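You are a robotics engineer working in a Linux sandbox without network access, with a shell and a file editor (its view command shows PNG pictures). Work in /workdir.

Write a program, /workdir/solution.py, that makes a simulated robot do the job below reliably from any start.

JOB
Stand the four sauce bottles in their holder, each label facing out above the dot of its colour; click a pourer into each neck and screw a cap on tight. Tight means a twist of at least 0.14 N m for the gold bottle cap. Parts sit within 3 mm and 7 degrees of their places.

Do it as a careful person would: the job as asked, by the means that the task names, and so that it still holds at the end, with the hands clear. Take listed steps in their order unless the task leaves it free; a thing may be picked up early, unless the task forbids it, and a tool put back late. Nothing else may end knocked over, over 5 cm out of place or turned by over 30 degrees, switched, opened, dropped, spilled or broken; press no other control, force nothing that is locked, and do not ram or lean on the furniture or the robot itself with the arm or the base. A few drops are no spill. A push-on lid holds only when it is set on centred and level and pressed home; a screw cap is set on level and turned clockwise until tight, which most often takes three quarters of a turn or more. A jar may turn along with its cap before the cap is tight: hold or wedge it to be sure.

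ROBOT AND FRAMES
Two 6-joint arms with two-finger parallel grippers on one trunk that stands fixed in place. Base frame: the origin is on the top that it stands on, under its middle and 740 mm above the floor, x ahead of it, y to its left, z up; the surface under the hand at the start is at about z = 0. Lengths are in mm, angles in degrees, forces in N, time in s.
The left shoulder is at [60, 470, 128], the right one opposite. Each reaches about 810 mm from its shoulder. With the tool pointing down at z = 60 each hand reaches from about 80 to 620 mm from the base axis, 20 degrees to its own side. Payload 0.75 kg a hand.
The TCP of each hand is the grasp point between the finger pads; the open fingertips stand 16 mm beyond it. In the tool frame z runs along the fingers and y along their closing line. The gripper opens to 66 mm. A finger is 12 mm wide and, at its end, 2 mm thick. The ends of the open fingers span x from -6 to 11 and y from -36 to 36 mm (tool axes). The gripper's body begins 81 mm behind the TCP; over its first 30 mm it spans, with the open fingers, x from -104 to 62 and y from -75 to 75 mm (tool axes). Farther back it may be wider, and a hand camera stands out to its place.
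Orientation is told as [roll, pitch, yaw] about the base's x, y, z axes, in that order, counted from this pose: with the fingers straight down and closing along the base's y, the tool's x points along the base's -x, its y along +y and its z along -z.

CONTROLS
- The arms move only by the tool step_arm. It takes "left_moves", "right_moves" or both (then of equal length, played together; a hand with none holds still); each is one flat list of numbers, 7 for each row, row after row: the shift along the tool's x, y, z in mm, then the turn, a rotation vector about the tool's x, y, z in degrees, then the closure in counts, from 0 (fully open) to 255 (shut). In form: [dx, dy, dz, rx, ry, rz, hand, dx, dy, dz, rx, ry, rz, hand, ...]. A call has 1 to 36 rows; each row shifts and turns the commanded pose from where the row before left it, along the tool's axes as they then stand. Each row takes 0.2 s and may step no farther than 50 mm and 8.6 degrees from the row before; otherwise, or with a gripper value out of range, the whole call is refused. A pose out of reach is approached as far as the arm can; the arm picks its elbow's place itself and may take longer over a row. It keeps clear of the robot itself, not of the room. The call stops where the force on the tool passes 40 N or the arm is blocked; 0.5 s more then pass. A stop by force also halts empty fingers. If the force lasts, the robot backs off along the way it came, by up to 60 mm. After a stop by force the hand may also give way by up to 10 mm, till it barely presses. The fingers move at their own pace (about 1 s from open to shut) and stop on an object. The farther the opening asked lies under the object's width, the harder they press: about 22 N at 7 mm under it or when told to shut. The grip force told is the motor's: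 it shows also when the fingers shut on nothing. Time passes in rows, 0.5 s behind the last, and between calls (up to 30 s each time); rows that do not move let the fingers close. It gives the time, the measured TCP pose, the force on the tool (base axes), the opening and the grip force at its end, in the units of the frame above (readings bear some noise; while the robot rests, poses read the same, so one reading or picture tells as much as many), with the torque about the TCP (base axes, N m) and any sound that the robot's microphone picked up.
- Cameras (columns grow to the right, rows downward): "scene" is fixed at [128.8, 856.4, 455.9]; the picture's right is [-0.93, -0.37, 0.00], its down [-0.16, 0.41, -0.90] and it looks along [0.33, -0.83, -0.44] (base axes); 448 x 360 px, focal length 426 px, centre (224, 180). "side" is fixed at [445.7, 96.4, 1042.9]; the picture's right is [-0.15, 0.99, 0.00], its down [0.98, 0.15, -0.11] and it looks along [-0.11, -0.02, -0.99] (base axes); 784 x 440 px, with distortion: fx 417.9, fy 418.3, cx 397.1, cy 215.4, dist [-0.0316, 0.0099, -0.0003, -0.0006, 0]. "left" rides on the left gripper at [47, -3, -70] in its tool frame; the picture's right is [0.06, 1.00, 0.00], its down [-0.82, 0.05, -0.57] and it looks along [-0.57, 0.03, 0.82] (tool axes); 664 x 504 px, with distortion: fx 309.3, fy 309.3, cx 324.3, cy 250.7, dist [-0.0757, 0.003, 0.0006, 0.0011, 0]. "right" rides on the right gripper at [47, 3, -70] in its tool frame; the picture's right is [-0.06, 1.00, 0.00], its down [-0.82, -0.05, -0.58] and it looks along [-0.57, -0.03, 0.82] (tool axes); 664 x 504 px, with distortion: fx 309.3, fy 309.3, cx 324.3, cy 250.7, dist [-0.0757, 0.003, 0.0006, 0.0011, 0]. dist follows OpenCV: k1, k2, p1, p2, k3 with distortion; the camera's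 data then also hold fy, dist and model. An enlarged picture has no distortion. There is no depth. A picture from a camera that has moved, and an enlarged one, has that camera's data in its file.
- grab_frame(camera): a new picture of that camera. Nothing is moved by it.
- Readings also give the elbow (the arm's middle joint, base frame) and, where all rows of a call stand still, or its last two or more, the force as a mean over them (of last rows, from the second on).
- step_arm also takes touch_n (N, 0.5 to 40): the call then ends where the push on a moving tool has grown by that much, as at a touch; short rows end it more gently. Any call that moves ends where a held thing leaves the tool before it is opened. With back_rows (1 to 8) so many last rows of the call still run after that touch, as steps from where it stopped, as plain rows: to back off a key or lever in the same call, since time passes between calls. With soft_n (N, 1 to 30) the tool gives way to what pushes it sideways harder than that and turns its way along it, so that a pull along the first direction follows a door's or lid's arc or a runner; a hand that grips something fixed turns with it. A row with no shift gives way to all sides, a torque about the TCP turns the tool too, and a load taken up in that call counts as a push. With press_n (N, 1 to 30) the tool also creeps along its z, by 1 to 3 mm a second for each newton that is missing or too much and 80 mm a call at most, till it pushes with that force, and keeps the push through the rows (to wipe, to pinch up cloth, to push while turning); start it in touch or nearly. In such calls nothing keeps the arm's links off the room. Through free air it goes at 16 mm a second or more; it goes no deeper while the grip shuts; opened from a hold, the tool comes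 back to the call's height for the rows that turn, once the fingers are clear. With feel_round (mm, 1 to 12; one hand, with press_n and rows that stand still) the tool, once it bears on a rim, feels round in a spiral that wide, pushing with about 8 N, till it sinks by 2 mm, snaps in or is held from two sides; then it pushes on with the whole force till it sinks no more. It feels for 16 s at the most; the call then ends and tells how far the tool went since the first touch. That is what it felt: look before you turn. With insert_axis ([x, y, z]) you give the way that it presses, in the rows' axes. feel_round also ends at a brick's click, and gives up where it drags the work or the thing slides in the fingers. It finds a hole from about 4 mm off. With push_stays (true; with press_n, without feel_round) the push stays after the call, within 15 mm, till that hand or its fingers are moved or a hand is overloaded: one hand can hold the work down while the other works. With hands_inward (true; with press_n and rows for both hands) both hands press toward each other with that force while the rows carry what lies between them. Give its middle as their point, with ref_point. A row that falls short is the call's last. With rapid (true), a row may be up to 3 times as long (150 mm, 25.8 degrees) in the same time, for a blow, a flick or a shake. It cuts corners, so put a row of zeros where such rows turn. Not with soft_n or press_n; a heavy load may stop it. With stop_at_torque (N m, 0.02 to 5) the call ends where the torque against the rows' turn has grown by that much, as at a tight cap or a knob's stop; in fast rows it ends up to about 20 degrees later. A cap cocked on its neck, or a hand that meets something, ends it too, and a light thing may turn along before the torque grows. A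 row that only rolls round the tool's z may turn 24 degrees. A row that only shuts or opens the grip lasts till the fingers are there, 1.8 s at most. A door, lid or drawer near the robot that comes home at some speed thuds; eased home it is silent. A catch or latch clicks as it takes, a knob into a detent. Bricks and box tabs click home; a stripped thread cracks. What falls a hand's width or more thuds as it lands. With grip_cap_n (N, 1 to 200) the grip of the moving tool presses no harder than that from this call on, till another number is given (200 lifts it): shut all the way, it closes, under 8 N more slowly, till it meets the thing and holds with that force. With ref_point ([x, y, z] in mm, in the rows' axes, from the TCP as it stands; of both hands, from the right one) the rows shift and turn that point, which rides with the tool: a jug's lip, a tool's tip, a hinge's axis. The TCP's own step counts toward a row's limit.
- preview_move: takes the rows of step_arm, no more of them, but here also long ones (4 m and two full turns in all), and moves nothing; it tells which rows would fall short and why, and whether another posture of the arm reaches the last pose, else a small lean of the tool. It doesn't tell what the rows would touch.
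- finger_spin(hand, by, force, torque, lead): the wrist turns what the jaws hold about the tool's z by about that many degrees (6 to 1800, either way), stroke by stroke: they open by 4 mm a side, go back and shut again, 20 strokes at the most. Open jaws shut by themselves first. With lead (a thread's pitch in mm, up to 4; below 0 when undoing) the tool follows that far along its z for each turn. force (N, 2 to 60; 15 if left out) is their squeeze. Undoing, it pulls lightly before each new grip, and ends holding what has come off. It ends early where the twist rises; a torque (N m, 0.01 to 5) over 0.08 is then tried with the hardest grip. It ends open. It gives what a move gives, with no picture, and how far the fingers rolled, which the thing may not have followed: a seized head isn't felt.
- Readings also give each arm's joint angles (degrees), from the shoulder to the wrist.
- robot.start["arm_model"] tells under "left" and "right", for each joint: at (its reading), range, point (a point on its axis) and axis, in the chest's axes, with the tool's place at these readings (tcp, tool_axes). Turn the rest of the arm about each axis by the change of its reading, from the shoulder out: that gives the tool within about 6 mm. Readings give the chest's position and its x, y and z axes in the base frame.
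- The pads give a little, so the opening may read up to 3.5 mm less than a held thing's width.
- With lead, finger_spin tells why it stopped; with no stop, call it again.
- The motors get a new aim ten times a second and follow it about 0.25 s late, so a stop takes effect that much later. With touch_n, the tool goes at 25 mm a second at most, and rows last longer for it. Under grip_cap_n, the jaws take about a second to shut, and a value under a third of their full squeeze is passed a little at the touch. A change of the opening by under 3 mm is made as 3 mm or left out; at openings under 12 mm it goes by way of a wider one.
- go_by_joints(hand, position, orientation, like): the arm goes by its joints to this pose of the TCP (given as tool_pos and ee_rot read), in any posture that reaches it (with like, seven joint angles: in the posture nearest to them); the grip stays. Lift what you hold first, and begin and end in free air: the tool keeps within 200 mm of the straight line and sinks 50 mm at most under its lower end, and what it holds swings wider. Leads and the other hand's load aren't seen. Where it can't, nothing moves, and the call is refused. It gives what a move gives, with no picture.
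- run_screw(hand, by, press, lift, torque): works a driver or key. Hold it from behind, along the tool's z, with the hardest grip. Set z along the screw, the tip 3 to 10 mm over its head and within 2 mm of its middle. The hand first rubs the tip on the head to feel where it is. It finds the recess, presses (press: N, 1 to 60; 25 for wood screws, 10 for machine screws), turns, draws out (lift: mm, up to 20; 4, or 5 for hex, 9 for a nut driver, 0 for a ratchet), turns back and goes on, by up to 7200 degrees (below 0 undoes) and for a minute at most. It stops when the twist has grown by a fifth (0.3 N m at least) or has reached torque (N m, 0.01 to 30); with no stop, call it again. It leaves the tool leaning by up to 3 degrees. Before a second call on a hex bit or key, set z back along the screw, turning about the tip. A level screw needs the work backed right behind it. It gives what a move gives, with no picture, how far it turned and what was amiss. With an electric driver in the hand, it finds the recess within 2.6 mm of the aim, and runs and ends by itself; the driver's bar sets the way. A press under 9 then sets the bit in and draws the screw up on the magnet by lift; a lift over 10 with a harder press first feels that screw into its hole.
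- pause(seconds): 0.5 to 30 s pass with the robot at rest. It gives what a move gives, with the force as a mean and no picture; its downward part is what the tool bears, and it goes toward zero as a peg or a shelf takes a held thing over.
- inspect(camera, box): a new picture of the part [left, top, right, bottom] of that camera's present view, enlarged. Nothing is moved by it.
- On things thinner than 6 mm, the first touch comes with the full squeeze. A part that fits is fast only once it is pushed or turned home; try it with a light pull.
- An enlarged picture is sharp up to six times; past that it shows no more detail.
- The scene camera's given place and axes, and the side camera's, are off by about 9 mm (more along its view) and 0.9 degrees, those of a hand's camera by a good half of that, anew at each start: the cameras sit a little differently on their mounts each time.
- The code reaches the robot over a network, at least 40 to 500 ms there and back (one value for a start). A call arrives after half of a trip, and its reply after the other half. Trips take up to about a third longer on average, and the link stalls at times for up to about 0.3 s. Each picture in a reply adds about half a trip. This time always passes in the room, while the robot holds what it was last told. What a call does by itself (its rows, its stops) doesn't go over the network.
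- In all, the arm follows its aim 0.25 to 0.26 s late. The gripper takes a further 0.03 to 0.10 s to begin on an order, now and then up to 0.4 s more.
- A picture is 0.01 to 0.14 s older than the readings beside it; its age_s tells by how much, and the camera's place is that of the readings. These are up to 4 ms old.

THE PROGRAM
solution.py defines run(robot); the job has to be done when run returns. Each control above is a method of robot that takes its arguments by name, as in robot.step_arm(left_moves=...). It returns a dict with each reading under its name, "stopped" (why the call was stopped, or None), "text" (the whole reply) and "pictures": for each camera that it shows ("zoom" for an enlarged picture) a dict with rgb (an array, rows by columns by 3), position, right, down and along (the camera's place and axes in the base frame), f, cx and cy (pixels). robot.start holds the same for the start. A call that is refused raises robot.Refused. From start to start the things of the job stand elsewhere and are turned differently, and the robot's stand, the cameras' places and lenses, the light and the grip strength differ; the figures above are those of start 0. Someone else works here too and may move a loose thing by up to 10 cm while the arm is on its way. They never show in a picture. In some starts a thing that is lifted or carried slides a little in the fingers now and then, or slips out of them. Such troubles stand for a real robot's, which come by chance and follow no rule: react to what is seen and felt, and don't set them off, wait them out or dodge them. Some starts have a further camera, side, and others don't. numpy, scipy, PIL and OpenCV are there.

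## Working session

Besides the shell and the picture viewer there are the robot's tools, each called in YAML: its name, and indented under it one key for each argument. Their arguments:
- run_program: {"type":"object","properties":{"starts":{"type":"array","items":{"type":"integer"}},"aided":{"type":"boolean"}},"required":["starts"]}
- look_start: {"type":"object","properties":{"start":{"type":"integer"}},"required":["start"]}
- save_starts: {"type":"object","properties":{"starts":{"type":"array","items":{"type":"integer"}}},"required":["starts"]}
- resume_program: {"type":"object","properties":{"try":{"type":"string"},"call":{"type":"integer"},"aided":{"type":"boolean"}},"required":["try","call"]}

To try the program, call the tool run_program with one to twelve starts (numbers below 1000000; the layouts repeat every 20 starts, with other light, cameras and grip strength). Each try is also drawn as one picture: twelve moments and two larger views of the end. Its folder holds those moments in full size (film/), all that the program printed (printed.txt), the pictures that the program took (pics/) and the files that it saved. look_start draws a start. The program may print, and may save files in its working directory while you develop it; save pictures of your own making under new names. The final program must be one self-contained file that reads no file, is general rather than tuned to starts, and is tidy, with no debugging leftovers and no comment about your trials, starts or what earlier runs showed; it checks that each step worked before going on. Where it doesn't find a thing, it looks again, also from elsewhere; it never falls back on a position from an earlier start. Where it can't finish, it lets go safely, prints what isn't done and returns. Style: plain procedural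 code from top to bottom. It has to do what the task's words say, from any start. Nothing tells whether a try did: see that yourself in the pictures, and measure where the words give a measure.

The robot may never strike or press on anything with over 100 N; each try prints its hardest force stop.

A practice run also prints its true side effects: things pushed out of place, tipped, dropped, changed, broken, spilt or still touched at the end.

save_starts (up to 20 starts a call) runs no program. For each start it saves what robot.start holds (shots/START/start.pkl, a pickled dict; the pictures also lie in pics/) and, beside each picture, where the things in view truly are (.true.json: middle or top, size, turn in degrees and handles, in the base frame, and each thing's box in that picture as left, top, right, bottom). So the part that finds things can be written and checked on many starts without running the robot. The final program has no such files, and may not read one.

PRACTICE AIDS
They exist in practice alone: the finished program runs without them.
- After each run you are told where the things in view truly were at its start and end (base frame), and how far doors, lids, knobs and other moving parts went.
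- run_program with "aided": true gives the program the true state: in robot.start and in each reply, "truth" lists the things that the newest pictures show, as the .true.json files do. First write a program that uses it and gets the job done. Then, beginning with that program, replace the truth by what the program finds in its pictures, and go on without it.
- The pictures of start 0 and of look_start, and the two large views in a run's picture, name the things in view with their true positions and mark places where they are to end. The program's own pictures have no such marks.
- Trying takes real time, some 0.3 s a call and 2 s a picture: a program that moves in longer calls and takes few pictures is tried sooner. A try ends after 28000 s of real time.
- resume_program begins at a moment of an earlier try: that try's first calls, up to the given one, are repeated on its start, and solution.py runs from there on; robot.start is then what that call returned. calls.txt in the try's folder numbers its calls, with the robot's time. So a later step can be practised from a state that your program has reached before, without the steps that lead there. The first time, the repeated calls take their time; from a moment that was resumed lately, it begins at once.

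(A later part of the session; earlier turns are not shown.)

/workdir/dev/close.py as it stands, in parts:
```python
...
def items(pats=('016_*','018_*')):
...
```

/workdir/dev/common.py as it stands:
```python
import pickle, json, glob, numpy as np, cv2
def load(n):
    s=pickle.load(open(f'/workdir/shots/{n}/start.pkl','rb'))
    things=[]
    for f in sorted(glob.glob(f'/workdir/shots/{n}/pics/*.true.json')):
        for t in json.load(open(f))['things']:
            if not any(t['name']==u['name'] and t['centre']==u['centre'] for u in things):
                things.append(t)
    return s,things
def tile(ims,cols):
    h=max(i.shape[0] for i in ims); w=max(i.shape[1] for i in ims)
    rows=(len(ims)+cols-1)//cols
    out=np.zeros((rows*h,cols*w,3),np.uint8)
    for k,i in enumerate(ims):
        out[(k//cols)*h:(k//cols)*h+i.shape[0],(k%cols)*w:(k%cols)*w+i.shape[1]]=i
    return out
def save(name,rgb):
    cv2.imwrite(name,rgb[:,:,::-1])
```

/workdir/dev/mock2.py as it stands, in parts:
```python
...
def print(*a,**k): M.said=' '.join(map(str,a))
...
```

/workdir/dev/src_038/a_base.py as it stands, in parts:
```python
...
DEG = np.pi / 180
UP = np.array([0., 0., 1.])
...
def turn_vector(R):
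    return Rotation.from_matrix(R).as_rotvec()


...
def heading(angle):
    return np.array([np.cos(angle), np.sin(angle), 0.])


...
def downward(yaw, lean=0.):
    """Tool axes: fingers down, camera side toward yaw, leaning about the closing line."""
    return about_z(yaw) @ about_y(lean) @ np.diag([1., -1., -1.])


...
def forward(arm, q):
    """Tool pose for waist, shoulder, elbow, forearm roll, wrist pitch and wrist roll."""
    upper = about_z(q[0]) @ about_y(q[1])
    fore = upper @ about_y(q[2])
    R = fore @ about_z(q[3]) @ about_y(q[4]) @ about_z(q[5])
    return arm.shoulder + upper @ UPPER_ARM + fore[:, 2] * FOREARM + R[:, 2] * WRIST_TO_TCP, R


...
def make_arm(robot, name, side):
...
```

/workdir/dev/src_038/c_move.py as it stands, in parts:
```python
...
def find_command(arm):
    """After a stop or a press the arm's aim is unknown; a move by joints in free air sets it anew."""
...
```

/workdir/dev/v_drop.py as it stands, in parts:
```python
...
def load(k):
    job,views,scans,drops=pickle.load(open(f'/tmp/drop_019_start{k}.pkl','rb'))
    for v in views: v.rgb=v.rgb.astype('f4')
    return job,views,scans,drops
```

```bash
cd /workdir && ls runs/038_start258 | head -30; cat runs/038_start258/say.txt | cut -c1-200 | tail -60; cat dev/data.py | head -70; cat /tmp/stock.py
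```

```text
calls.pkl
calls.txt
ck_116.pkl
ck_133.pkl
ck_157.pkl
ck_174.pkl
ck_197.pkl
ck_214.pkl
ck_234.pkl
ck_252.pkl
ck_257.pkl
ck_311.pkl
ck_365.pkl
ck_419.pkl
ck_473.pkl
ck_48.pkl
ck_527.pkl
ck_581.pkl
ck_635.pkl
ck_733.pkl
ck_751.pkl
ck_795.pkl
ck_813.pkl
ck_855.pkl
ck_858.pkl
ck_93.pkl
ck_end.pkl
film
film.png
pics
768   let go at [354.44 239.17 104.83] [2.80 -3.40 16.40]
772   locate cap [354.68 240.11 105.93] 0.86 err [-1.7 -0.1 -0.1] tilt 0
773   trim [-0.03 -0.27 -0.15] 0
774   closed 31.30 21.60
775   step {'stop_at_torque': 0.25} roll 152 foot [356.23 240.22 103.82] tq 0.05 w 31.30 
775   let go at [356.23 240.22 103.82] [-0.40 -0.40 4.60]
779   locate cap [354.54 240.62 103.83] 0.86 err [-1.8  0.4 -0.2] tilt 0
780   trim [ 0.34 -0.62  1.53] 0
781   closed 31.90 21.80
782   step {'stop_at_torque': 0.25} roll 152 foot [356.15 241.56 102.34] tq 0.01 w 31.90 
782   let go at [356.15 241.56 102.34] [-0.40 1.50 3.60]
786   locate cap [355.09 239.71 100.96] 0.85 err [-0.3 -0.5 -0. ] tilt 0
787   trim [0.03 0.34 0.45] 0
788   closed 31.90 22.30
789   step {'stop_at_torque': 0.25} roll 13 foot [354.36 240.92  99.15] tq -0.06 w 31.60 stopped in row 22 (left hand): the torque grew by the amount asked; the commanded pose is now the measured one
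790   step {} roll 17 foot [354.3  240.97  99.15] tq 0.05 w 31.60 
791   step {} roll 19 foot [354.37 240.98  99.14] tq 0.44 w 31.60 
792   let go at [354.36 241.    99.14] [-1.30 0.40 -2.40]
796   locate cap [354.63 240.63  99.9 ] 0.85 err [-1.7  0.4 -0.1] tilt 0
796 == done [3 3 2 1] clock 1540.50
796 PICK cap right [415.47 -29.39  -0.  ] lean 0 cost 2
801   locate cap [415.12 -30.     0.  ] 0.95 err [4.8 0.8 0. ] tilt 0
803   locate cap [414.74 -29.74   0.62] 0.89 err [4.4 1.  0.6] tilt 0
804   trim [-0.55  0.28  0.38] 0
805   closed 31.60 21.70
805 SET DOWN [270. -10.   0.]
808   in hand [ 0.06 -0.13 26.48] lean 0.2 0.84 w 31.60 at [271.55  -9.58  32.52] err [ 3.2  0.2 -0.5] tilt 0
810   let go at [270.04  -9.83  -0.89] [1.10 3.30 10.40]
813 == done [3 3 2 1] clock 1583.70
813 PICK cap left [270.04  -9.83   0.  ] lean 0 cost 3
817   locate cap [270.33 -10.46  -0.  ] 0.95 err [ 4.  -0.7 -0. ] tilt 0
819   locate cap [270.64 -10.84  -1.33] 0.90 err [ 4.3 -1.1 -1.3] tilt 0
820   trim [ 0.08 -0.61  1.3 ] 0
821   closed 31.90 21.70
824   in hand [ 0.2  -0.09 27.45] lean 0.8 0.68 w 31.90 at [348.12 184.45 142.92] err [-0.2 -0.8  1.9] tilt 2
824   locate pourer [363.97 166.63 104.87] 0.96 err [-0.4 -0.6 -0.1] tilt 0
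827   in hand [-0.48  0.14 28.31] lean 0.1 0.74 w 31.90 at [363.52 167.03 118.9 ] err [-0.8  0.8 -0.1] tilt 1
827   trim [ 0.45 -0.4   0.97] 0
829   step {'stop_at_torque': 0.25} roll 152 foot [363.48 165.87 105.  ] tq 0.08 w 31.90 
829   let go at [363.48 165.87 105.  ] [0.70 -2.10 11.70]
833   locate cap [364.33 166.09 106.51] 0.82 err [-0.  -0.2  0.5] tilt 0
834   trim [ 0.11 -0.43  1.06] 0
835   closed 31.90 22.00
836   step {'stop_at_torque': 0.25} roll 152 foot [365.87 166.4  105.35] tq 0.04 w 31.90 
836   let go at [365.87 166.4  105.35] [6.30 -6.90 -0.10]
840   locate cap [363.56 167.09 104.02] 0.76 err [0.2 0.8 0. ] tilt 0
841   trim [0.1  0.12 0.31] 0
842   closed 31.30 21.80
843   step {'stop_at_torque': 0.25} roll 152 foot [365.75 167.26 102.31] tq 0.03 w 31.30 
843   let go at [365.75 167.26 102.31] [2.70 -2.90 6.70]
847   locate cap [363.18 167.03 101.2 ] 0.78 err [-0.2 -0.2  0.2] tilt 0
848   trim [ 0.36 -0.22  2.19] 0
849   closed 31.90 22.00
850   step {'stop_at_torque': 0.25} roll 2 foot [361.66 168.96 100.8 ] tq -0.02 w 31.00 stopped in row 19 (left hand): the torque grew by the amount asked; the commanded pose is now the measured one
851   step {} roll 4 foot [361.56 168.9  100.81] tq 0.43 w 31.00 
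852   let go at [361.58 168.87 100.8 ] [4.00 -4.30 3.00]
856   locate cap [363.62 166.49  99.79] 0.75 err [-0.7  0.2 -0.2] tilt 0
856 == done [3 3 3 1] clock 1692.40
858 == done [3 3 3 1] clock 1699.40
858 real 2232.21 cpu 173.36
import sys,glob,json,pickle,os,re
sys.path.insert(0,'/workdir/dev')
for f in sorted(glob.glob('/workdir/src/*.py')): exec(compile(open(f).read(),f,'exec'))
from common import tile,save
np.set_printoptions(precision=2,suppress=True,linewidth=220)
def note(*a): pass
KINDS = {'holder': 'holder', 'sauce bottle': 'bottle', 'pourer': 'pourer', 'cap': 'cap', 'leaflet': 'leaflet'}
def true_things(truth, shift=0):
    out = []
    for t in truth or []:
        kind = [v for k, v in KINDS.items() if t['name'].endswith(k)]
        if not kind: continue
        th = make_thing(kind[0], np.r_[t['centre'][:2], t['foot_top_z'][0]] + shift, t['yaw'] * DEG); th.name = t['name']; th.tilt = t['tilt']; th.raw=t
        if th.kind == 'leaflet': th.yaw += np.pi / 2; th.p -= heading(th.yaw) * 96
        out.append(th)
    return out
def read_picture(f):
    j=json.load(open(f[:-4]+'.json')); j['rgb']=cv2.imread(f)[:,:,::-1].copy()
    for k in ('position','right','down','along'): j[k]=np.array(j[k],float)
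    return j
def load_run(run,only=None):
    """views of a run, calibrated as at its end"""
    d=f'/workdir/runs/{run}/'; job=pickle.load(open(d+'ck_end.pkl','rb')); C=pickle.load(open(d+'calls.pkl','rb'))
    fs=[f for f in sorted(glob.glob(d+'pics/*.png'),key=lambda f:int(os.path.basename(f).split('_')[0])) if not os.path.basename(f).startswith('000')]
    P=[c for c in C if c[1] in ('grab_frame','inspect')]; fs=fs[len(fs)-len(P):]
    arms={a.name:a for a in job.arms}; views=[]; k=0
    for c in C:
        if 'left_tool_pos' in c[3]:
            for a in job.arms: take_readings(a,c[3])
        if c[1] in ('grab_frame','inspect'):
            f=fs[k]; k+=1
            if c[2]['camera'] not in arms or (only is not None and c[0] not in only): continue
            v=make_view(arms[c[2]['camera']],read_picture(f)); v.n=c[0]; v.file=f; v.zoom=c[1]=='inspect'; v.width=v.arm.width; v.kw=c[2]
            v.truth=true_things(c[3].get('truth'),getattr(job,'shift',0)); views.append(v)
    return job,views
def crop(view,centre,half,size=400,overlay=(),gain=110):
    """picture round a 3D point, half in mm, with polylines"""
    c=project(view,centre); s=size/2/(half*view.f[0]/np.linalg.norm(centre-view.p))
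    M=np.array([[s,0,size/2-s*c[0]],[0,s,size/2-s*c[1]]]); raw=cv2.imread(view.file)[:,:,::-1] if hasattr(view,'file') else np.clip(view.rgb*gain,0,255).astype('u1')
    im=cv2.warpAffine(np.ascontiguousarray(raw),M,(size,size),flags=cv2.INTER_CUBIC)
    for pts,col in overlay:
        px=project(view,pts) if pts.shape[-1]==3 else pts
        for u in px*s+M[:,2]:
            if np.isfinite(u).all() and abs(u).max()<5000: cv2.circle(im,(int(u[0]*16),int(u[1]*16)),20,col,-1,cv2.LINE_AA,4)
    return im
def ring(p,r,h,n=40,R=np.eye(3)):
    a=np.arange(n)*2*np.pi/n; return p+np.column_stack([r*np.cos(a),r*np.sin(a),h+0*a])@R.T

def cached(run):
    f=f'/tmp/cache_{run}.pkl'
    return load_run(run)
RUNS=lambda pat:[os.path.basename(d) for d in sorted(glob.glob('/workdir/runs/'+pat))]
exec(open('/workdir/dev/data.py').read())
import time
cv2.setNumThreads(1)
asked=[]
def examine(job,kind,p): asked.append((kind,p.round())); return None
for run in [r for pat in sys.argv[1:] for r in RUNS(pat)]:
    try: job,views=load_run(run,only=list(range(0,34)))
    except Exception as e: print(run,e); continue
    views=[hide_fingers(v) for v in views if not v.zoom][:12]
    T={}
    for v in views:
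        for t in v.truth: T[(t.kind,round(t.p[0]/8),round(t.p[1]/8))]=t
    h=[t for t in T.values() if t.kind=='holder'][0]
    job.things=[t for t in job.things if t.kind in('post','shoulder','leaflet','wall')]+[h]; job.slots=[]; n=len(job.things)
    t0=time.time(); asked.clear(); add_parts(job,views,[])
    bad=[(t.kind,t.p.round(),round(float(t.score),2)) for t in job.things[n:] if min([apart(t.p,u.p) for u in T.values() if u.kind==t.kind]+[99])>9]
    print(run,len(job.things)-n,bad or '',asked or '','%.1fs'%(time.time()-t0),flush=True)
```

```bash
cd /workdir && grep -n -E "TROUBLE|trouble|==" runs/038_start258/say.txt | cut -c1-170 | sed -n 1,40p; sed -n 255,285p runs/038_start258/calls.txt | cut -c1-120
```

```text
4:49 == done [0 0 0 0] clock 96.60
5:49 == done [0 0 0 0] clock 96.60
6:49 == done [0 0 0 0] clock 96.60
24:94 == done [0 0 0 1] clock 202.50
38:117 == done [0 1 0 1] clock 242.40
47:133 == done [0 1 0 1] clock 275.50
61:158 == done [1 1 0 1] clock 324.00
70:174 == done [1 1 0 1] clock 358.00
84:198 == done [1 1 1 1] clock 404.70
97:215 == done [2 1 1 1] clock 442.80
110:235 == done [2 2 1 1] clock 492.10
123:253 == done [2 2 2 1] clock 530.80
126:258 TROUBLE a pourer is not where it was None None
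127:258 == done [2 2 2 1] clock 542.50
129:312 TROUBLE no pourer was found 0.24 [23 0.41]
130:312 == done [2 2 2 1] clock 627.90
132:366 TROUBLE no pourer was found 0.23 [19 0.34]
133:366 == done [2 2 2 1] clock 719.10
135:420 TROUBLE no pourer was found 0.24 [22 0.39]
136:420 == done [2 2 2 1] clock 810.50
138:474 TROUBLE no pourer was found 0.23 [25 0.45]
139:474 == done [2 2 2 1] clock 901.20
141:528 TROUBLE no pourer was found 0.23 [21 0.38]
142:528 == done [2 2 2 1] clock 993.60
144:582 TROUBLE no pourer was found 0.24 [20 0.36]
145:582 == done [2 2 2 1] clock 1084.80
147:636 TROUBLE no pourer was found 0.24 [24 0.43]
148:636 == done [2 2 2 1] clock 1175.20
179:734 == done [3 2 2 1] clock 1383.80
188:751 == done [3 2 2 1] clock 1427.30
218:796 == done [3 3 2 1] clock 1540.50
227:813 == done [3 3 2 1] clock 1583.70
256:856 == done [3 3 3 1] clock 1692.40
257:858 == done [3 3 3 1] clock 1699.40
255 539.4 s step_arm
256 539.8 s grab_frame
257 542.5 s step_arm
258 542.8 s grab_frame
259 545.9 s step_arm
260 547.0 s go_by_joints
261 549.4 s step_arm
262 549.8 s grab_frame
263 552.7 s step_arm
264 553.0 s grab_frame
265 555.5 s step_arm
266 555.8 s grab_frame
267 558.1 s step_arm
268 558.5 s grab_frame
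269 561.4 s step_arm
270 561.8 s grab_frame
271 563.8 s step_arm
272 564.1 s grab_frame
273 566.1 s step_arm
274 567.2 s go_by_joints
275 569.8 s step_arm
276 570.1 s grab_frame
277 573.0 s step_arm
278 573.3 s grab_frame
279 575.8 s step_arm
280 576.2 s grab_frame
281 578.5 s step_arm
282 578.9 s grab_frame
283 581.7 s step_arm
284 582.1 s grab_frame
285 584.2 s step_arm
```

View /workdir/runs/038_start258/film.png

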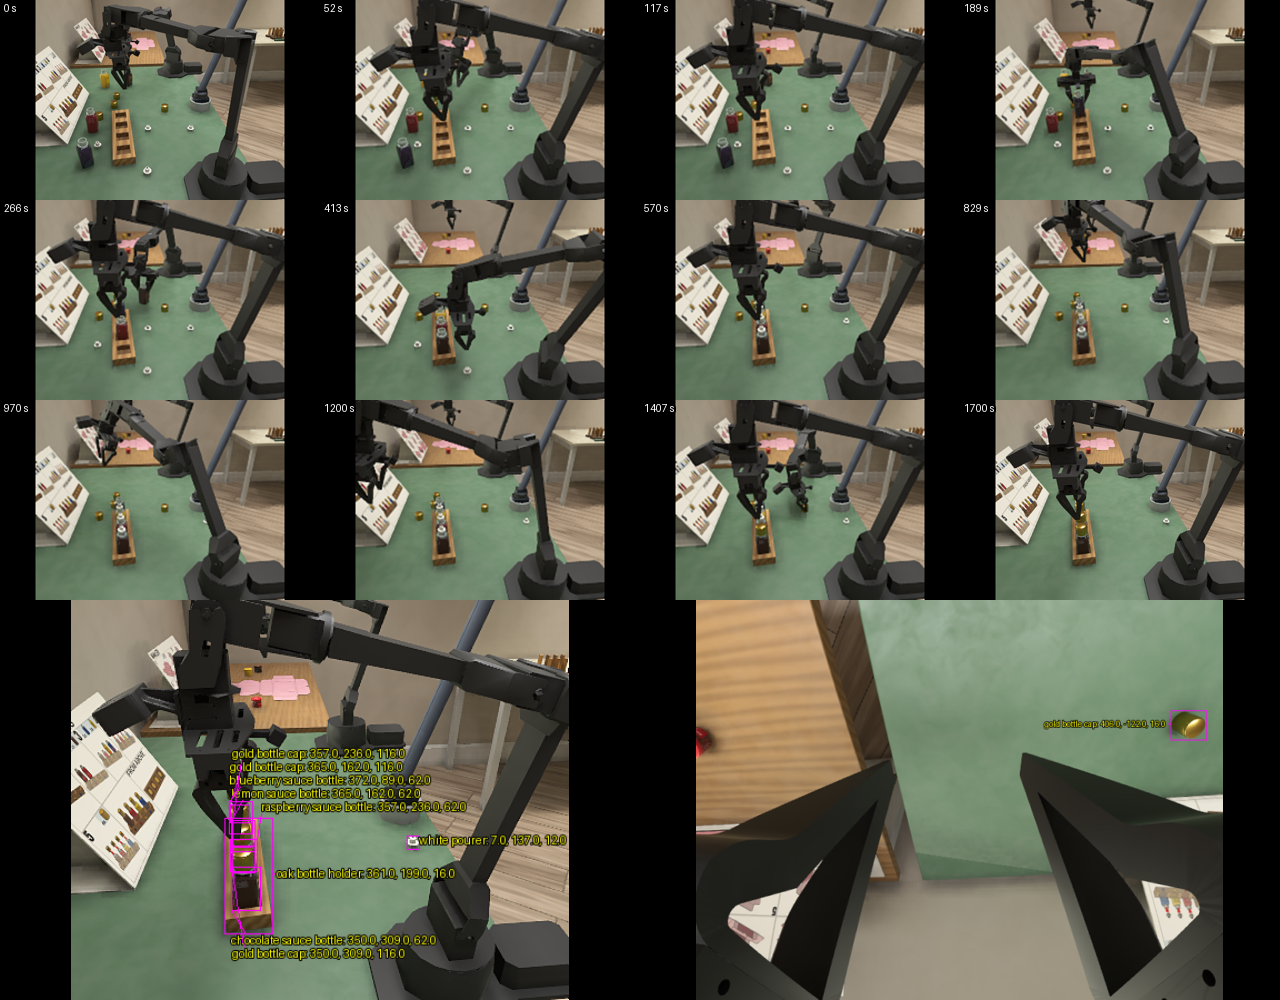

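```bash
cd /workdir && ls dev | head -80; cat dev/build.py; sed -n 1,200p dev/watch.py | cut -c1-190 | tail -50; grep -il "waist" dev/*.py dev/*.md dev/*.txt 2>/dev/null | head -20
```

```text
aid.py
build.py
cal_m9.pkl
close.py
common.py
data.py
e10.py
e11.py
e2.py
e3.py
e4.py
e5.py
e6.py
e7.py
e8.py
e9.py
ed.py
f1.py
f2.py
f3.py
fing.pkl
geo.py
kin.py
m1.py
m10.py
m11.py
m2.py
m3.py
m4.py
m5.py
m6.py
m7.py
m8.py
m9.py
mock.py
mock2.py
ops0.py
plain_032.py
plot.py
poses_004_start3.pkl
poses_005_start11.pkl
poses_005_start16.pkl
poses_005_start4.pkl
spy.py
src_018
src_019
src_021
src_024
src_031
src_034
src_038
stats.py
t1.py
t2.py
t3.py
t_click.py
t_drop.py
t_probe.py
v_drop.py
vis0.py
watch.py
import sys,base64
# build.py file... [--ck runs/x/ck_N.pkl]
a=sys.argv[1:];ck=None
if '--ck' in a: i=a.index('--ck');ck=a[i+1];a=a[:i]+a[i+2:]
s=''.join(('\nRESUME_FLAG=1\n' if ck and 'watch' in f else '')+open('/workdir/'+f).read() for f in a)
if ck: s+='\nRESUME_AT=%s\nRESUME_STATE=%r\n'%(ck.split('_')[-1][:-4],base64.b64encode(open(ck,'rb').read()))
compile(s,'solution.py','exec');open('/workdir/solution.py','w').write(s)
watch('measure_load', after=lambda r, arm, view: note('  in hand', arm.grip.p, 'lean %.1f' % (load_tilt(arm) / DEG), W.score, 'w', arm.width, 'at', load_pose(arm)[0], versus(arm.load.kind, *
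watch('trim', before=lambda *a: setattr(W, 'n', SPY[0].n), after=lambda r, *a: note('  trim', r, SPY[0].n - W.n))
watch('close_in', after=lambda r, arm, *a: note('  closed', arm.width, SPY[0].calls[-1][3][arm.name + '_grasp_force']))
watch('let_go', before=lambda arm, o, pushing=True: note('  let go at', load_pose(arm)[0] if hasattr(arm, 'grip') else '', SPY[0].calls[-1][3].get(arm.name + '_force')))
def after_step(r, arm, rows, **k):
    if r['stopped'] or r.get('heard') or k or (len(rows) == 4 and rows[0][5] == 2):
        note('  step', k, 'roll %.0f' % (arm.q[5] / DEG), 'foot', load_pose(arm)[0] if hasattr(arm, 'grip') else '', 'tq %.2f' % r[arm.name + '_ft_torque'][2], 'w', arm.width, brief(r)[:330]
watch('step', after=after_step)
def after_persist(ok, job, action, *a):
    if not ok: note('TROUBLE', job.troubles[-1], getattr(W, 'score', None), getattr(W, 'count', None))
    clock = [c[3]['clock'] for c in SPY[0].calls if 'clock' in c[3]]
    note('== done', [len(s.done) for s in job.slots], 'clock', clock[-1] if clock else 0)
    checkpoint(job, '')
def before_persist(job, *a):
    if W.job is None and 'RESUME_AT' in globals():
        vars(job).update(vars(pickle.loads(base64.b64decode(RESUME_STATE)))); W.shift = getattr(job, 'shift', W.shift)
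        for arm in job.arms: arm.robot = SPY[0]; take_readings(arm, SPY[0].start)
        globals()['get_bearings'] = lambda job: None
    W.job = SPY[0].job = job
watch('persist', before=before_persist, after=after_persist)
def guard(name):
    f = globals()[name]
    def g(*a, **k):
        try: return f(*a, **k)
        except Trouble: raise
        except Exception:
            note('ERROR', traceback.format_exc()); raise
    globals()[name] = g
for name in ('advance', 'get_bearings', 'bring_holder_in_reach', 'put_holder_back', 'clear_round_holder', 'park_both', 'look_over', 'free_hands'): guard(name)
if 'RESUME_FLAG' in globals(): get_bearings = lambda job: None
def state_of(job):
    c = Record(**{k: v for k, v in vars(job).items() if k != 'refused'}); robots = [a.robot for a in job.arms]
    for a in job.arms: a.robot = None
    s = pickle.dumps(c)
    for a, r in zip(job.arms, robots): a.robot = r
    return s
def checkpoint(job, tag):
    last = [c for c in SPY[0].calls if 'left_tool_pos' in c[3]]
    if last: open('ck_%d.pkl' % last[-1][0], 'wb').write(state_of(job))
PATIENCE = 8
plain_run = run
def run(robot):
    spy = Spy(robot, globals().get('RESUME_AT', 0)); SPY.append(spy)
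    if 'RESUME_AT' in globals(): spy.start = dict(robot.start, pictures={n: spy.grab_frame(camera=n)['pictures'][n] for n in ('left', 'right')})
    try:
        plain_run(spy)
    except Exception:
        note(traceback.format_exc()); print(traceback.format_exc())
    print('troubles:', W.job.troubles)
    dump(W.job)
dev/plain_032.py
dev/t_probe.py
```

```bash
cd /workdir && ls runs | sed 's/_start.*//' | uniq -c | head -50; grep -l preview runs/00*/calls.txt runs/01*/calls.txt 2>/dev/null
```

```text
      1 002
      1 003
      4 004
      3 005
      1 006
      1 007
      1 008
      1 009
      1 010
      1 011
      1 012
      2 013
      8 014
      3 015
     12 016
      1 017
     12 018
      6 019
      6 020
     12 021
     12 022
      1 023
     12 024
     12 025
      1 026
      1 027
      1 028
      1 029
      1 030
     12 031
     12 032
     12 033
     12 034
     12 035
      1 036
      1 037
     12 038
runs/002_start0/calls.txt
runs/006_start15/calls.txt
runs/017_start4/calls.txt
```

```bash
cd /workdir && cat dev/t_probe.py | cut -c1-220; cat runs/017_start4/say.txt 2>/dev/null | cut -c1-330 | head -40; cat runs/017_start4/printed.txt | cut -c1-330 | head -40
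```

```text
def run(robot):
    import pickle
    arm = make_arm(robot, 'left', 1); find_command(arm)
    out = []
    def preview(poses):
        poses = [forward(arm, arm.command)] + poses
        rows = [[*R.T @ (p2 - p), *turn_vector(R.T @ R2) / DEG, 0] for (p, R), (p2, R2) in zip(poses, poses[1:])]
        r = robot.preview_move(left_moves=[float(v) for row in rows for v in row])
        return r['text']
    for z, lean, roll in product((28, 60, 110), (0, -21, 21, -42, 42), range(-150, 151, 30)):
        waist = -25 * DEG
        R = downward(waist + np.pi - roll * DEG, lean * DEG)
        rs = np.arange(300, 90, -6.)
        mid = downward(waist + np.pi - roll * DEG / 2)
        poses = [(arm.shoulder * [1, 1, 0] + heading(waist) * 320 + UP * 200, mid)] + [(arm.shoulder * [1, 1, 0] + heading(waist) * r + UP * z, R) for r in rs]
        out.append((z, lean, roll, waist, poses, preview(poses)))
    for r, z in product((140, 200, 300, 450), (30, 220)):
        ws = np.arange(0, 77, 2.2) * DEG
        for s in (1, -1):
            poses = [(arm.shoulder * [1, 1, 0] + heading(w * s) * r + UP * z, downward(w * s + np.pi)) for w in ws]
            out.append((z, 0, 0, None, poses, preview(poses)))
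    pickle.dump(out, open('probe.pkl', 'wb'))
    print(out[3][-1][:1200])
right hand would fall short: row 9, 10, 11, 12 (row 9: the arm would meet the robot's body; short by 20.0 mm and 0.0 degrees; no clear posture reaches the last pose from here)
```

```bash
cd /workdir && f=$(ls runs/*/probe.pkl); echo $f; python3 - <<'E'
import pickle,glob
o=pickle.load(open(glob.glob('/workdir/runs/*/probe.pkl')[0],'rb'))
for e in o[-16:]:
    print(e[0], e[4][-1][0].round(), e[5][:260].replace('\n',' '))
E
grep -n preview -A0 runs/002_start0/calls.txt | head -3; cat runs/002_start0/printed.txt | cut -c1-260 | head -30
```

```text
runs/023_start40/probe.pkl
30 [ 97. 605.  30.] left hand would fall short: row 32, 33, 34, 35 (row 32: the arm would meet the robot's body; short by 7.0 mm and 3.0 degrees; no clear posture reaches the last pose from here; it does with the tool turned by [-7.0, 13.0, 0.0] degrees about the base axes)
30 [ 97. 335.  30.] every row is in reach
220 [ 97. 605. 220.] left hand would fall short: row 32, 33, 34, 35 (row 32: the arm would meet the robot's body; short by 6.0 mm and 3.0 degrees; no clear posture reaches the last pose from here; it does with the tool turned by [-7.0, 13.0, 0.0] degrees about the base axes)
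220 [ 97. 335. 220.] every row is in reach
30 [112. 663.  30.] left hand would fall short: row 32, 33, 34, 35 (row 32: the arm would meet the robot's body; short by 9.0 mm and 2.0 degrees; no clear posture reaches the last pose from here; it does with the tool turned by [4.0, 14.0, 0.0] degrees about the base axes)
30 [112. 277.  30.] every row is in reach
220 [112. 663. 220.] left hand would fall short: row 32, 33, 34, 35 (row 32: the arm would meet the robot's body; short by 9.0 mm and 3.0 degrees; no clear posture reaches the last pose from here; it does with the tool turned by [4.0, 14.0, 0.0] degrees about the base axes)
220 [112. 277. 220.] every row is in reach
30 [139. 760.  30.] left hand would fall short: row 32, 33, 34, 35 (row 32: the arm would meet the robot's body; short by 13.0 mm and 2.0 degrees; no clear posture reaches the last pose from here; it does with the tool turned by [4.0, 14.0, 0.0] degrees about the base axes)
30 [139. 180.  30.] every row is in reach
220 [139. 760. 220.] left hand would fall short: row 32, 33, 34, 35 (row 32: the arm would meet the robot's body; short by 13.0 mm and 2.0 degrees; no clear posture reaches the last pose from here; it does with the tool turned by [4.0, 14.0, 0.0] degrees about the base axes)
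220 [139. 180. 220.] every row is in reach
30 [178. 904.  30.] left hand would fall short: row 32, 33, 34, 35 (row 32: the arm would meet the robot's body; short by 19.0 mm and 2.0 degrees; no clear posture reaches the last pose from here; it does with the tool turned by [8.0, 29.0, 0.0] degrees about the base axes)
30 [178.  36.  30.] every row is in reach
220 [178. 904. 220.] left hand would fall short: row 31, 32, 33, 34, 35 (row 31: the arm would meet the robot's body; short by 3.0 mm and 0.0 degrees; no clear posture reaches the last pose from here; it does with the tool turned by [8.0, 29.0, 0.0] degrees about the base axes)
220 [178.  36. 220.] every row is in reach
11:11 6.0 s preview_move
['stopped', 'text', 'clock', 'left_tool_pos', 'left_ee_rot', 'left_force', 'left_ft_torque', 'left_grip_width', 'left_grasp_force', 'left_joint angles', 'left_elbow', 'right_tool_pos', 'right_ee_rot', 'right_force', 'right_ft_torque', 'right_grip_width', 'righ
[{'name': 'oak bottle holder', 'centre': [279.0, 167.0, 16.0], 'size': [310.0, 74.0, 32.0], 'yaw': 5.0, 'tilt': 0, 'foot_top_z': [0.0, 32.0]}, {'name': 'chocolate sauce bottle', 'centre': [382.0, 40.0, 52.0], 'size': [43.0, 43.0, 104.0], 'yaw': -35.0, 'tilt': 
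0.8646724224090576
clock: 1.9
left_tool_pos: [333.7, 298.5, 150.8]
left_ee_rot: [0.1, 0.2, 0.2]
left_force: [5.3, -3.9, 4.0]
left_ft_torque: [0.23, 0.17, 0.0]
left_grip_width: 66.0
left_grasp_force: 0.2
left_joint angles: [32.1, -4.6, 0.0, 110.3, 0.0, 74.5, 32.3]
left_elbow: [89.8, 450.9, 431.9]
right_tool_pos: [279.6, -78.2, 271.7]
right_ee_rot: [-0.6, 0.4, 0.1]
right_force: [2.9, 4.3, 2.5]
right_ft_torque: [-0.24, 0.08, -0.06]
right_grip_width: 66.0
right_grasp_force: 0.0
right_joint angles: [60.7, 21.2, 0.0, 52.3, 0.0, 107.3, 60.6]
right_elbow: [140.0, -327.1, 385.9]
left joints allow a turn about the tool's z of: [200.0, -140.0]
chest position: [-0.1, 0.1, 128.0]
chest axes: [[1.0, 0.0, 0.0], [0.0, 1.0, 0.0], [0.0, 0.0, 1.0]]
['stopped', 'text', 'clock', 'left_tool_pos', 'left_ee_rot', 'left_force', 'left_ft_torque', 'left_grip_width', 'left_grasp_force', 'left_joint angles', 'left_elbow', 'right_tool_pos', 'right_ee_rot', 'right_force', 'right_ft_torque', 'right_grip_width', 'righ
0.4820723533630371
clock: 3.1
left_tool_pos: [333.8, 298.6, 150.0]
left_ee_rot: [0.1, 0.2, 0.3]
left_force: [4.9, -4.5, 2.7]
left_mean force: [5.36, -4.23, 3.12]
```

```bash
cd /workdir && cat > dev/t_probe2.py <<'E'
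def run(robot):
    print({k: [(round(j['at']), j['range']) for j in v['joints']] if 'joints' in v else v for k, v in robot.start['arm_model'].items() if k in ('left', 'right')} if 0 else str(robot.start['arm_model'])[:1500])
    for name, side in (('left', 1), ('right', -1)):
        arm = make_arm(robot, name, side); find_command(arm)
        def preview(poses):
            poses = [forward(arm, arm.command)] + poses
            rows = [[*R.T @ (p2 - p), *turn_vector(R.T @ R2) / DEG, 0] for (p, R), (p2, R2) in zip(poses, poses[1:])]
            return robot.preview_move(**{name + '_moves': [float(v) for row in rows for v in row]})['text']
        for r, z in product((200, 280, 340, 400), (30, 220)):
            ws = np.arange(50, 138, 2.5) * DEG * -side
            poses = [(arm.shoulder * [1, 1, 0] + heading(w) * r + UP * z, downward(w + np.pi)) for w in ws]
            print(name, r, z, preview(poses)[:230].replace('\n', ' '))
E
python3 dev/build.py src/a_base.py src/b_pic.py src/c_move.py dev/t_probe2.py
```

```text
(no output)
```

run_program:
  starts: [258]
  aided: true

```text
start 258: the program ran to its end; ended at 8 s after 18 calls; force stops 0; side effects: none; picture: runs/039_start258/film.png
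truly, at the start (base frame, mm): oak bottle holder middle [361.0, 199.0, 16.0], turned -84.0 degrees; chocolate sauce bottle middle [353.0, -279.0, 52.0], turned -123.0 degrees; raspberry sauce bottle middle [480.0, 151.0, 52.0], turned -83.0 degrees; lemon sauce bottle middle [481.0, -273.0, 52.0], turned -114.0 degrees; blueberry sauce bottle middle [470.0, 338.0, 52.0], turned 28.0 degrees; white pourer middle [259.0, 166.0, 12.0], turned -166.0 degrees; white pourer middle [85.0, 181.0, 12.0], turned -41.0 degrees; white pourer middle [273.0, 393.0, 12.0], turned 122.0 degrees; white pourer middle [448.0, 252.0, 12.0], turned 46.0 degrees; gold bottle cap middle [411.0, -35.0, 16.0], turned -55.0 degrees; gold bottle cap middle [406.0, -122.0, 16.0], turned 146.0 degrees; gold bottle cap middle [468.0, 63.0, 16.0], turned 38.0 degrees; gold bottle cap middle [173.0, 19.0, 16.0], turned -35.0 degrees; bottling leaflet middle [656.0, 21.0, 133.0], turned -90.0 degrees
truly, at the end (base frame, mm): oak bottle holder middle [361.0, 199.0, 16.0], turned -84.0 degrees; chocolate sauce bottle middle [353.0, -279.0, 52.0], turned -123.0 degrees; raspberry sauce bottle middle [480.0, 151.0, 52.0], turned -83.0 degrees; lemon sauce bottle middle [481.0, -273.0, 52.0], turned -114.0 degrees; blueberry sauce bottle middle [470.0, 338.0, 52.0], turned 28.0 degrees; white pourer middle [259.0, 166.0, 12.0], turned -166.0 degrees; white pourer middle [85.0, 181.0, 12.0], turned -41.0 degrees; white pourer middle [273.0, 393.0, 12.0], turned 122.0 degrees; white pourer middle [448.0, 252.0, 12.0], turned 46.0 degrees; gold bottle cap middle [411.0, -35.0, 16.0], turned -55.0 degrees; gold bottle cap middle [406.0, -122.0, 16.0], turned 146.0 degrees; gold bottle cap middle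 [468.0, 63.0, 16.0], turned 38.0 degrees; gold bottle cap middle [173.0, 19.0, 16.0], turned -35.0 degrees; bottling leaflet middle [656.0, 21.0, 133.0], turned -90.0 degrees
y; short by 5.0 mm and 1.0 degrees; no clear posture rea
left 400 30 left hand would fall short: row 12, 13, 14, 15, 16, 17, 18, 19, 20, 21, 22, 23, 24, 25, 26, 27, 28, 29, 30, 31, 32, 33, 34, 35, 36 (row 12: the arm would meet the robot's body; short by 5.0 mm and 1.0 degrees; no clear posture rea
left 400 220 left hand would fall short: row 12, 13, 14, 15, 16, 17, 18, 19, 20, 21, 22, 23, 24, 25, 26, 27, 28, 29, 30, 31, 32, 33, 34, 35, 36 (row 12: the arm would meet the robot's body; short by 5.0 mm and 1.0 degrees; no clear posture rea
right 200 30 right hand would fall short: row 12, 13, 14, 15, 16, 17, 18, 19, 20, 21, 22, 23, 24, 25, 26, 27, 28, 29, 30, 31, 32, 33, 34, 35, 36 (row 12: the arm would meet the robot's body; short by 3.0 mm and 1.0 degrees; no clear posture re
right 200 220 right hand would fall short: row 12, 13, 14, 15, 16, 17, 18, 19, 20, 21, 22, 23, 24, 25, 26, 27, 28, 29, 30, 31, 32, 33, 34, 35, 36 (row 12: the arm would meet the robot's body; short by 3.0 mm and 1.0 degrees; no clear posture re
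right 280 30 right hand would fall short: row 12, 13, 14, 15, 16, 17, 18, 19, 20, 21, 22, 23, 24, 25, 26, 27, 28, 29, 30, 31, 32, 33, 34, 35, 36 (row 12: the arm would meet the robot's body; short by 5.0 mm and 1.0 degrees; no clear posture re
right 280 220 right hand would fall short: row 12, 13, 14, 15, 16, 17, 18, 19, 20, 21, 22, 23, 24, 25, 26, 27, 28, 29, 30, 31, 32, 33, 34, 35, 36 (row 12: the arm would meet the robot's body; short by 5.0 mm and 1.0 degrees; no clear posture re
right 340 30 right hand would fall short: row 12, 13, 14, 15, 16, 17, 18, 19, 20, 21, 22, 23, 24, 25, 26, 27, 28, 29, 30, 31, 32, 33, 34, 35, 36 (row 12: the arm would meet the robot's body; short by 5.0 mm and 1.0 degrees; no clear posture re
right 340 220 right hand would fall short: row 12, 13, 14, 15, 16, 17, 18, 19, 20, 21, 22, 23, 24, 25, 26, 27, 28, 29, 30, 31, 32, 33, 34, 35, 36 (row 12: the arm would meet the robot's body; short by 5.0 mm and 1.0 degrees; no clear posture re
right 400 30 right hand would fall short: row 12, 13, 14, 15, 16, 17, 18, 19, 20, 21, 22, 23, 24, 25, 26, 27, 28, 29, 30, 31, 32, 33, 34, 35, 36 (row 12: the arm would meet the robot's body; short by 6.0 mm and 1.0 degrees; no clear posture re
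right 400 220 right hand would fall short: row 12, 13, 14, 15, 16, 17, 18, 19, 20, 21, 22, 23, 24, 25, 26, 27, 28, 29, 30, 31, 32, 33, 34, 35, 36 (row 12: the arm would meet the robot's body; short by 6.0 mm and 1.0 degrees; no clear posture re
```

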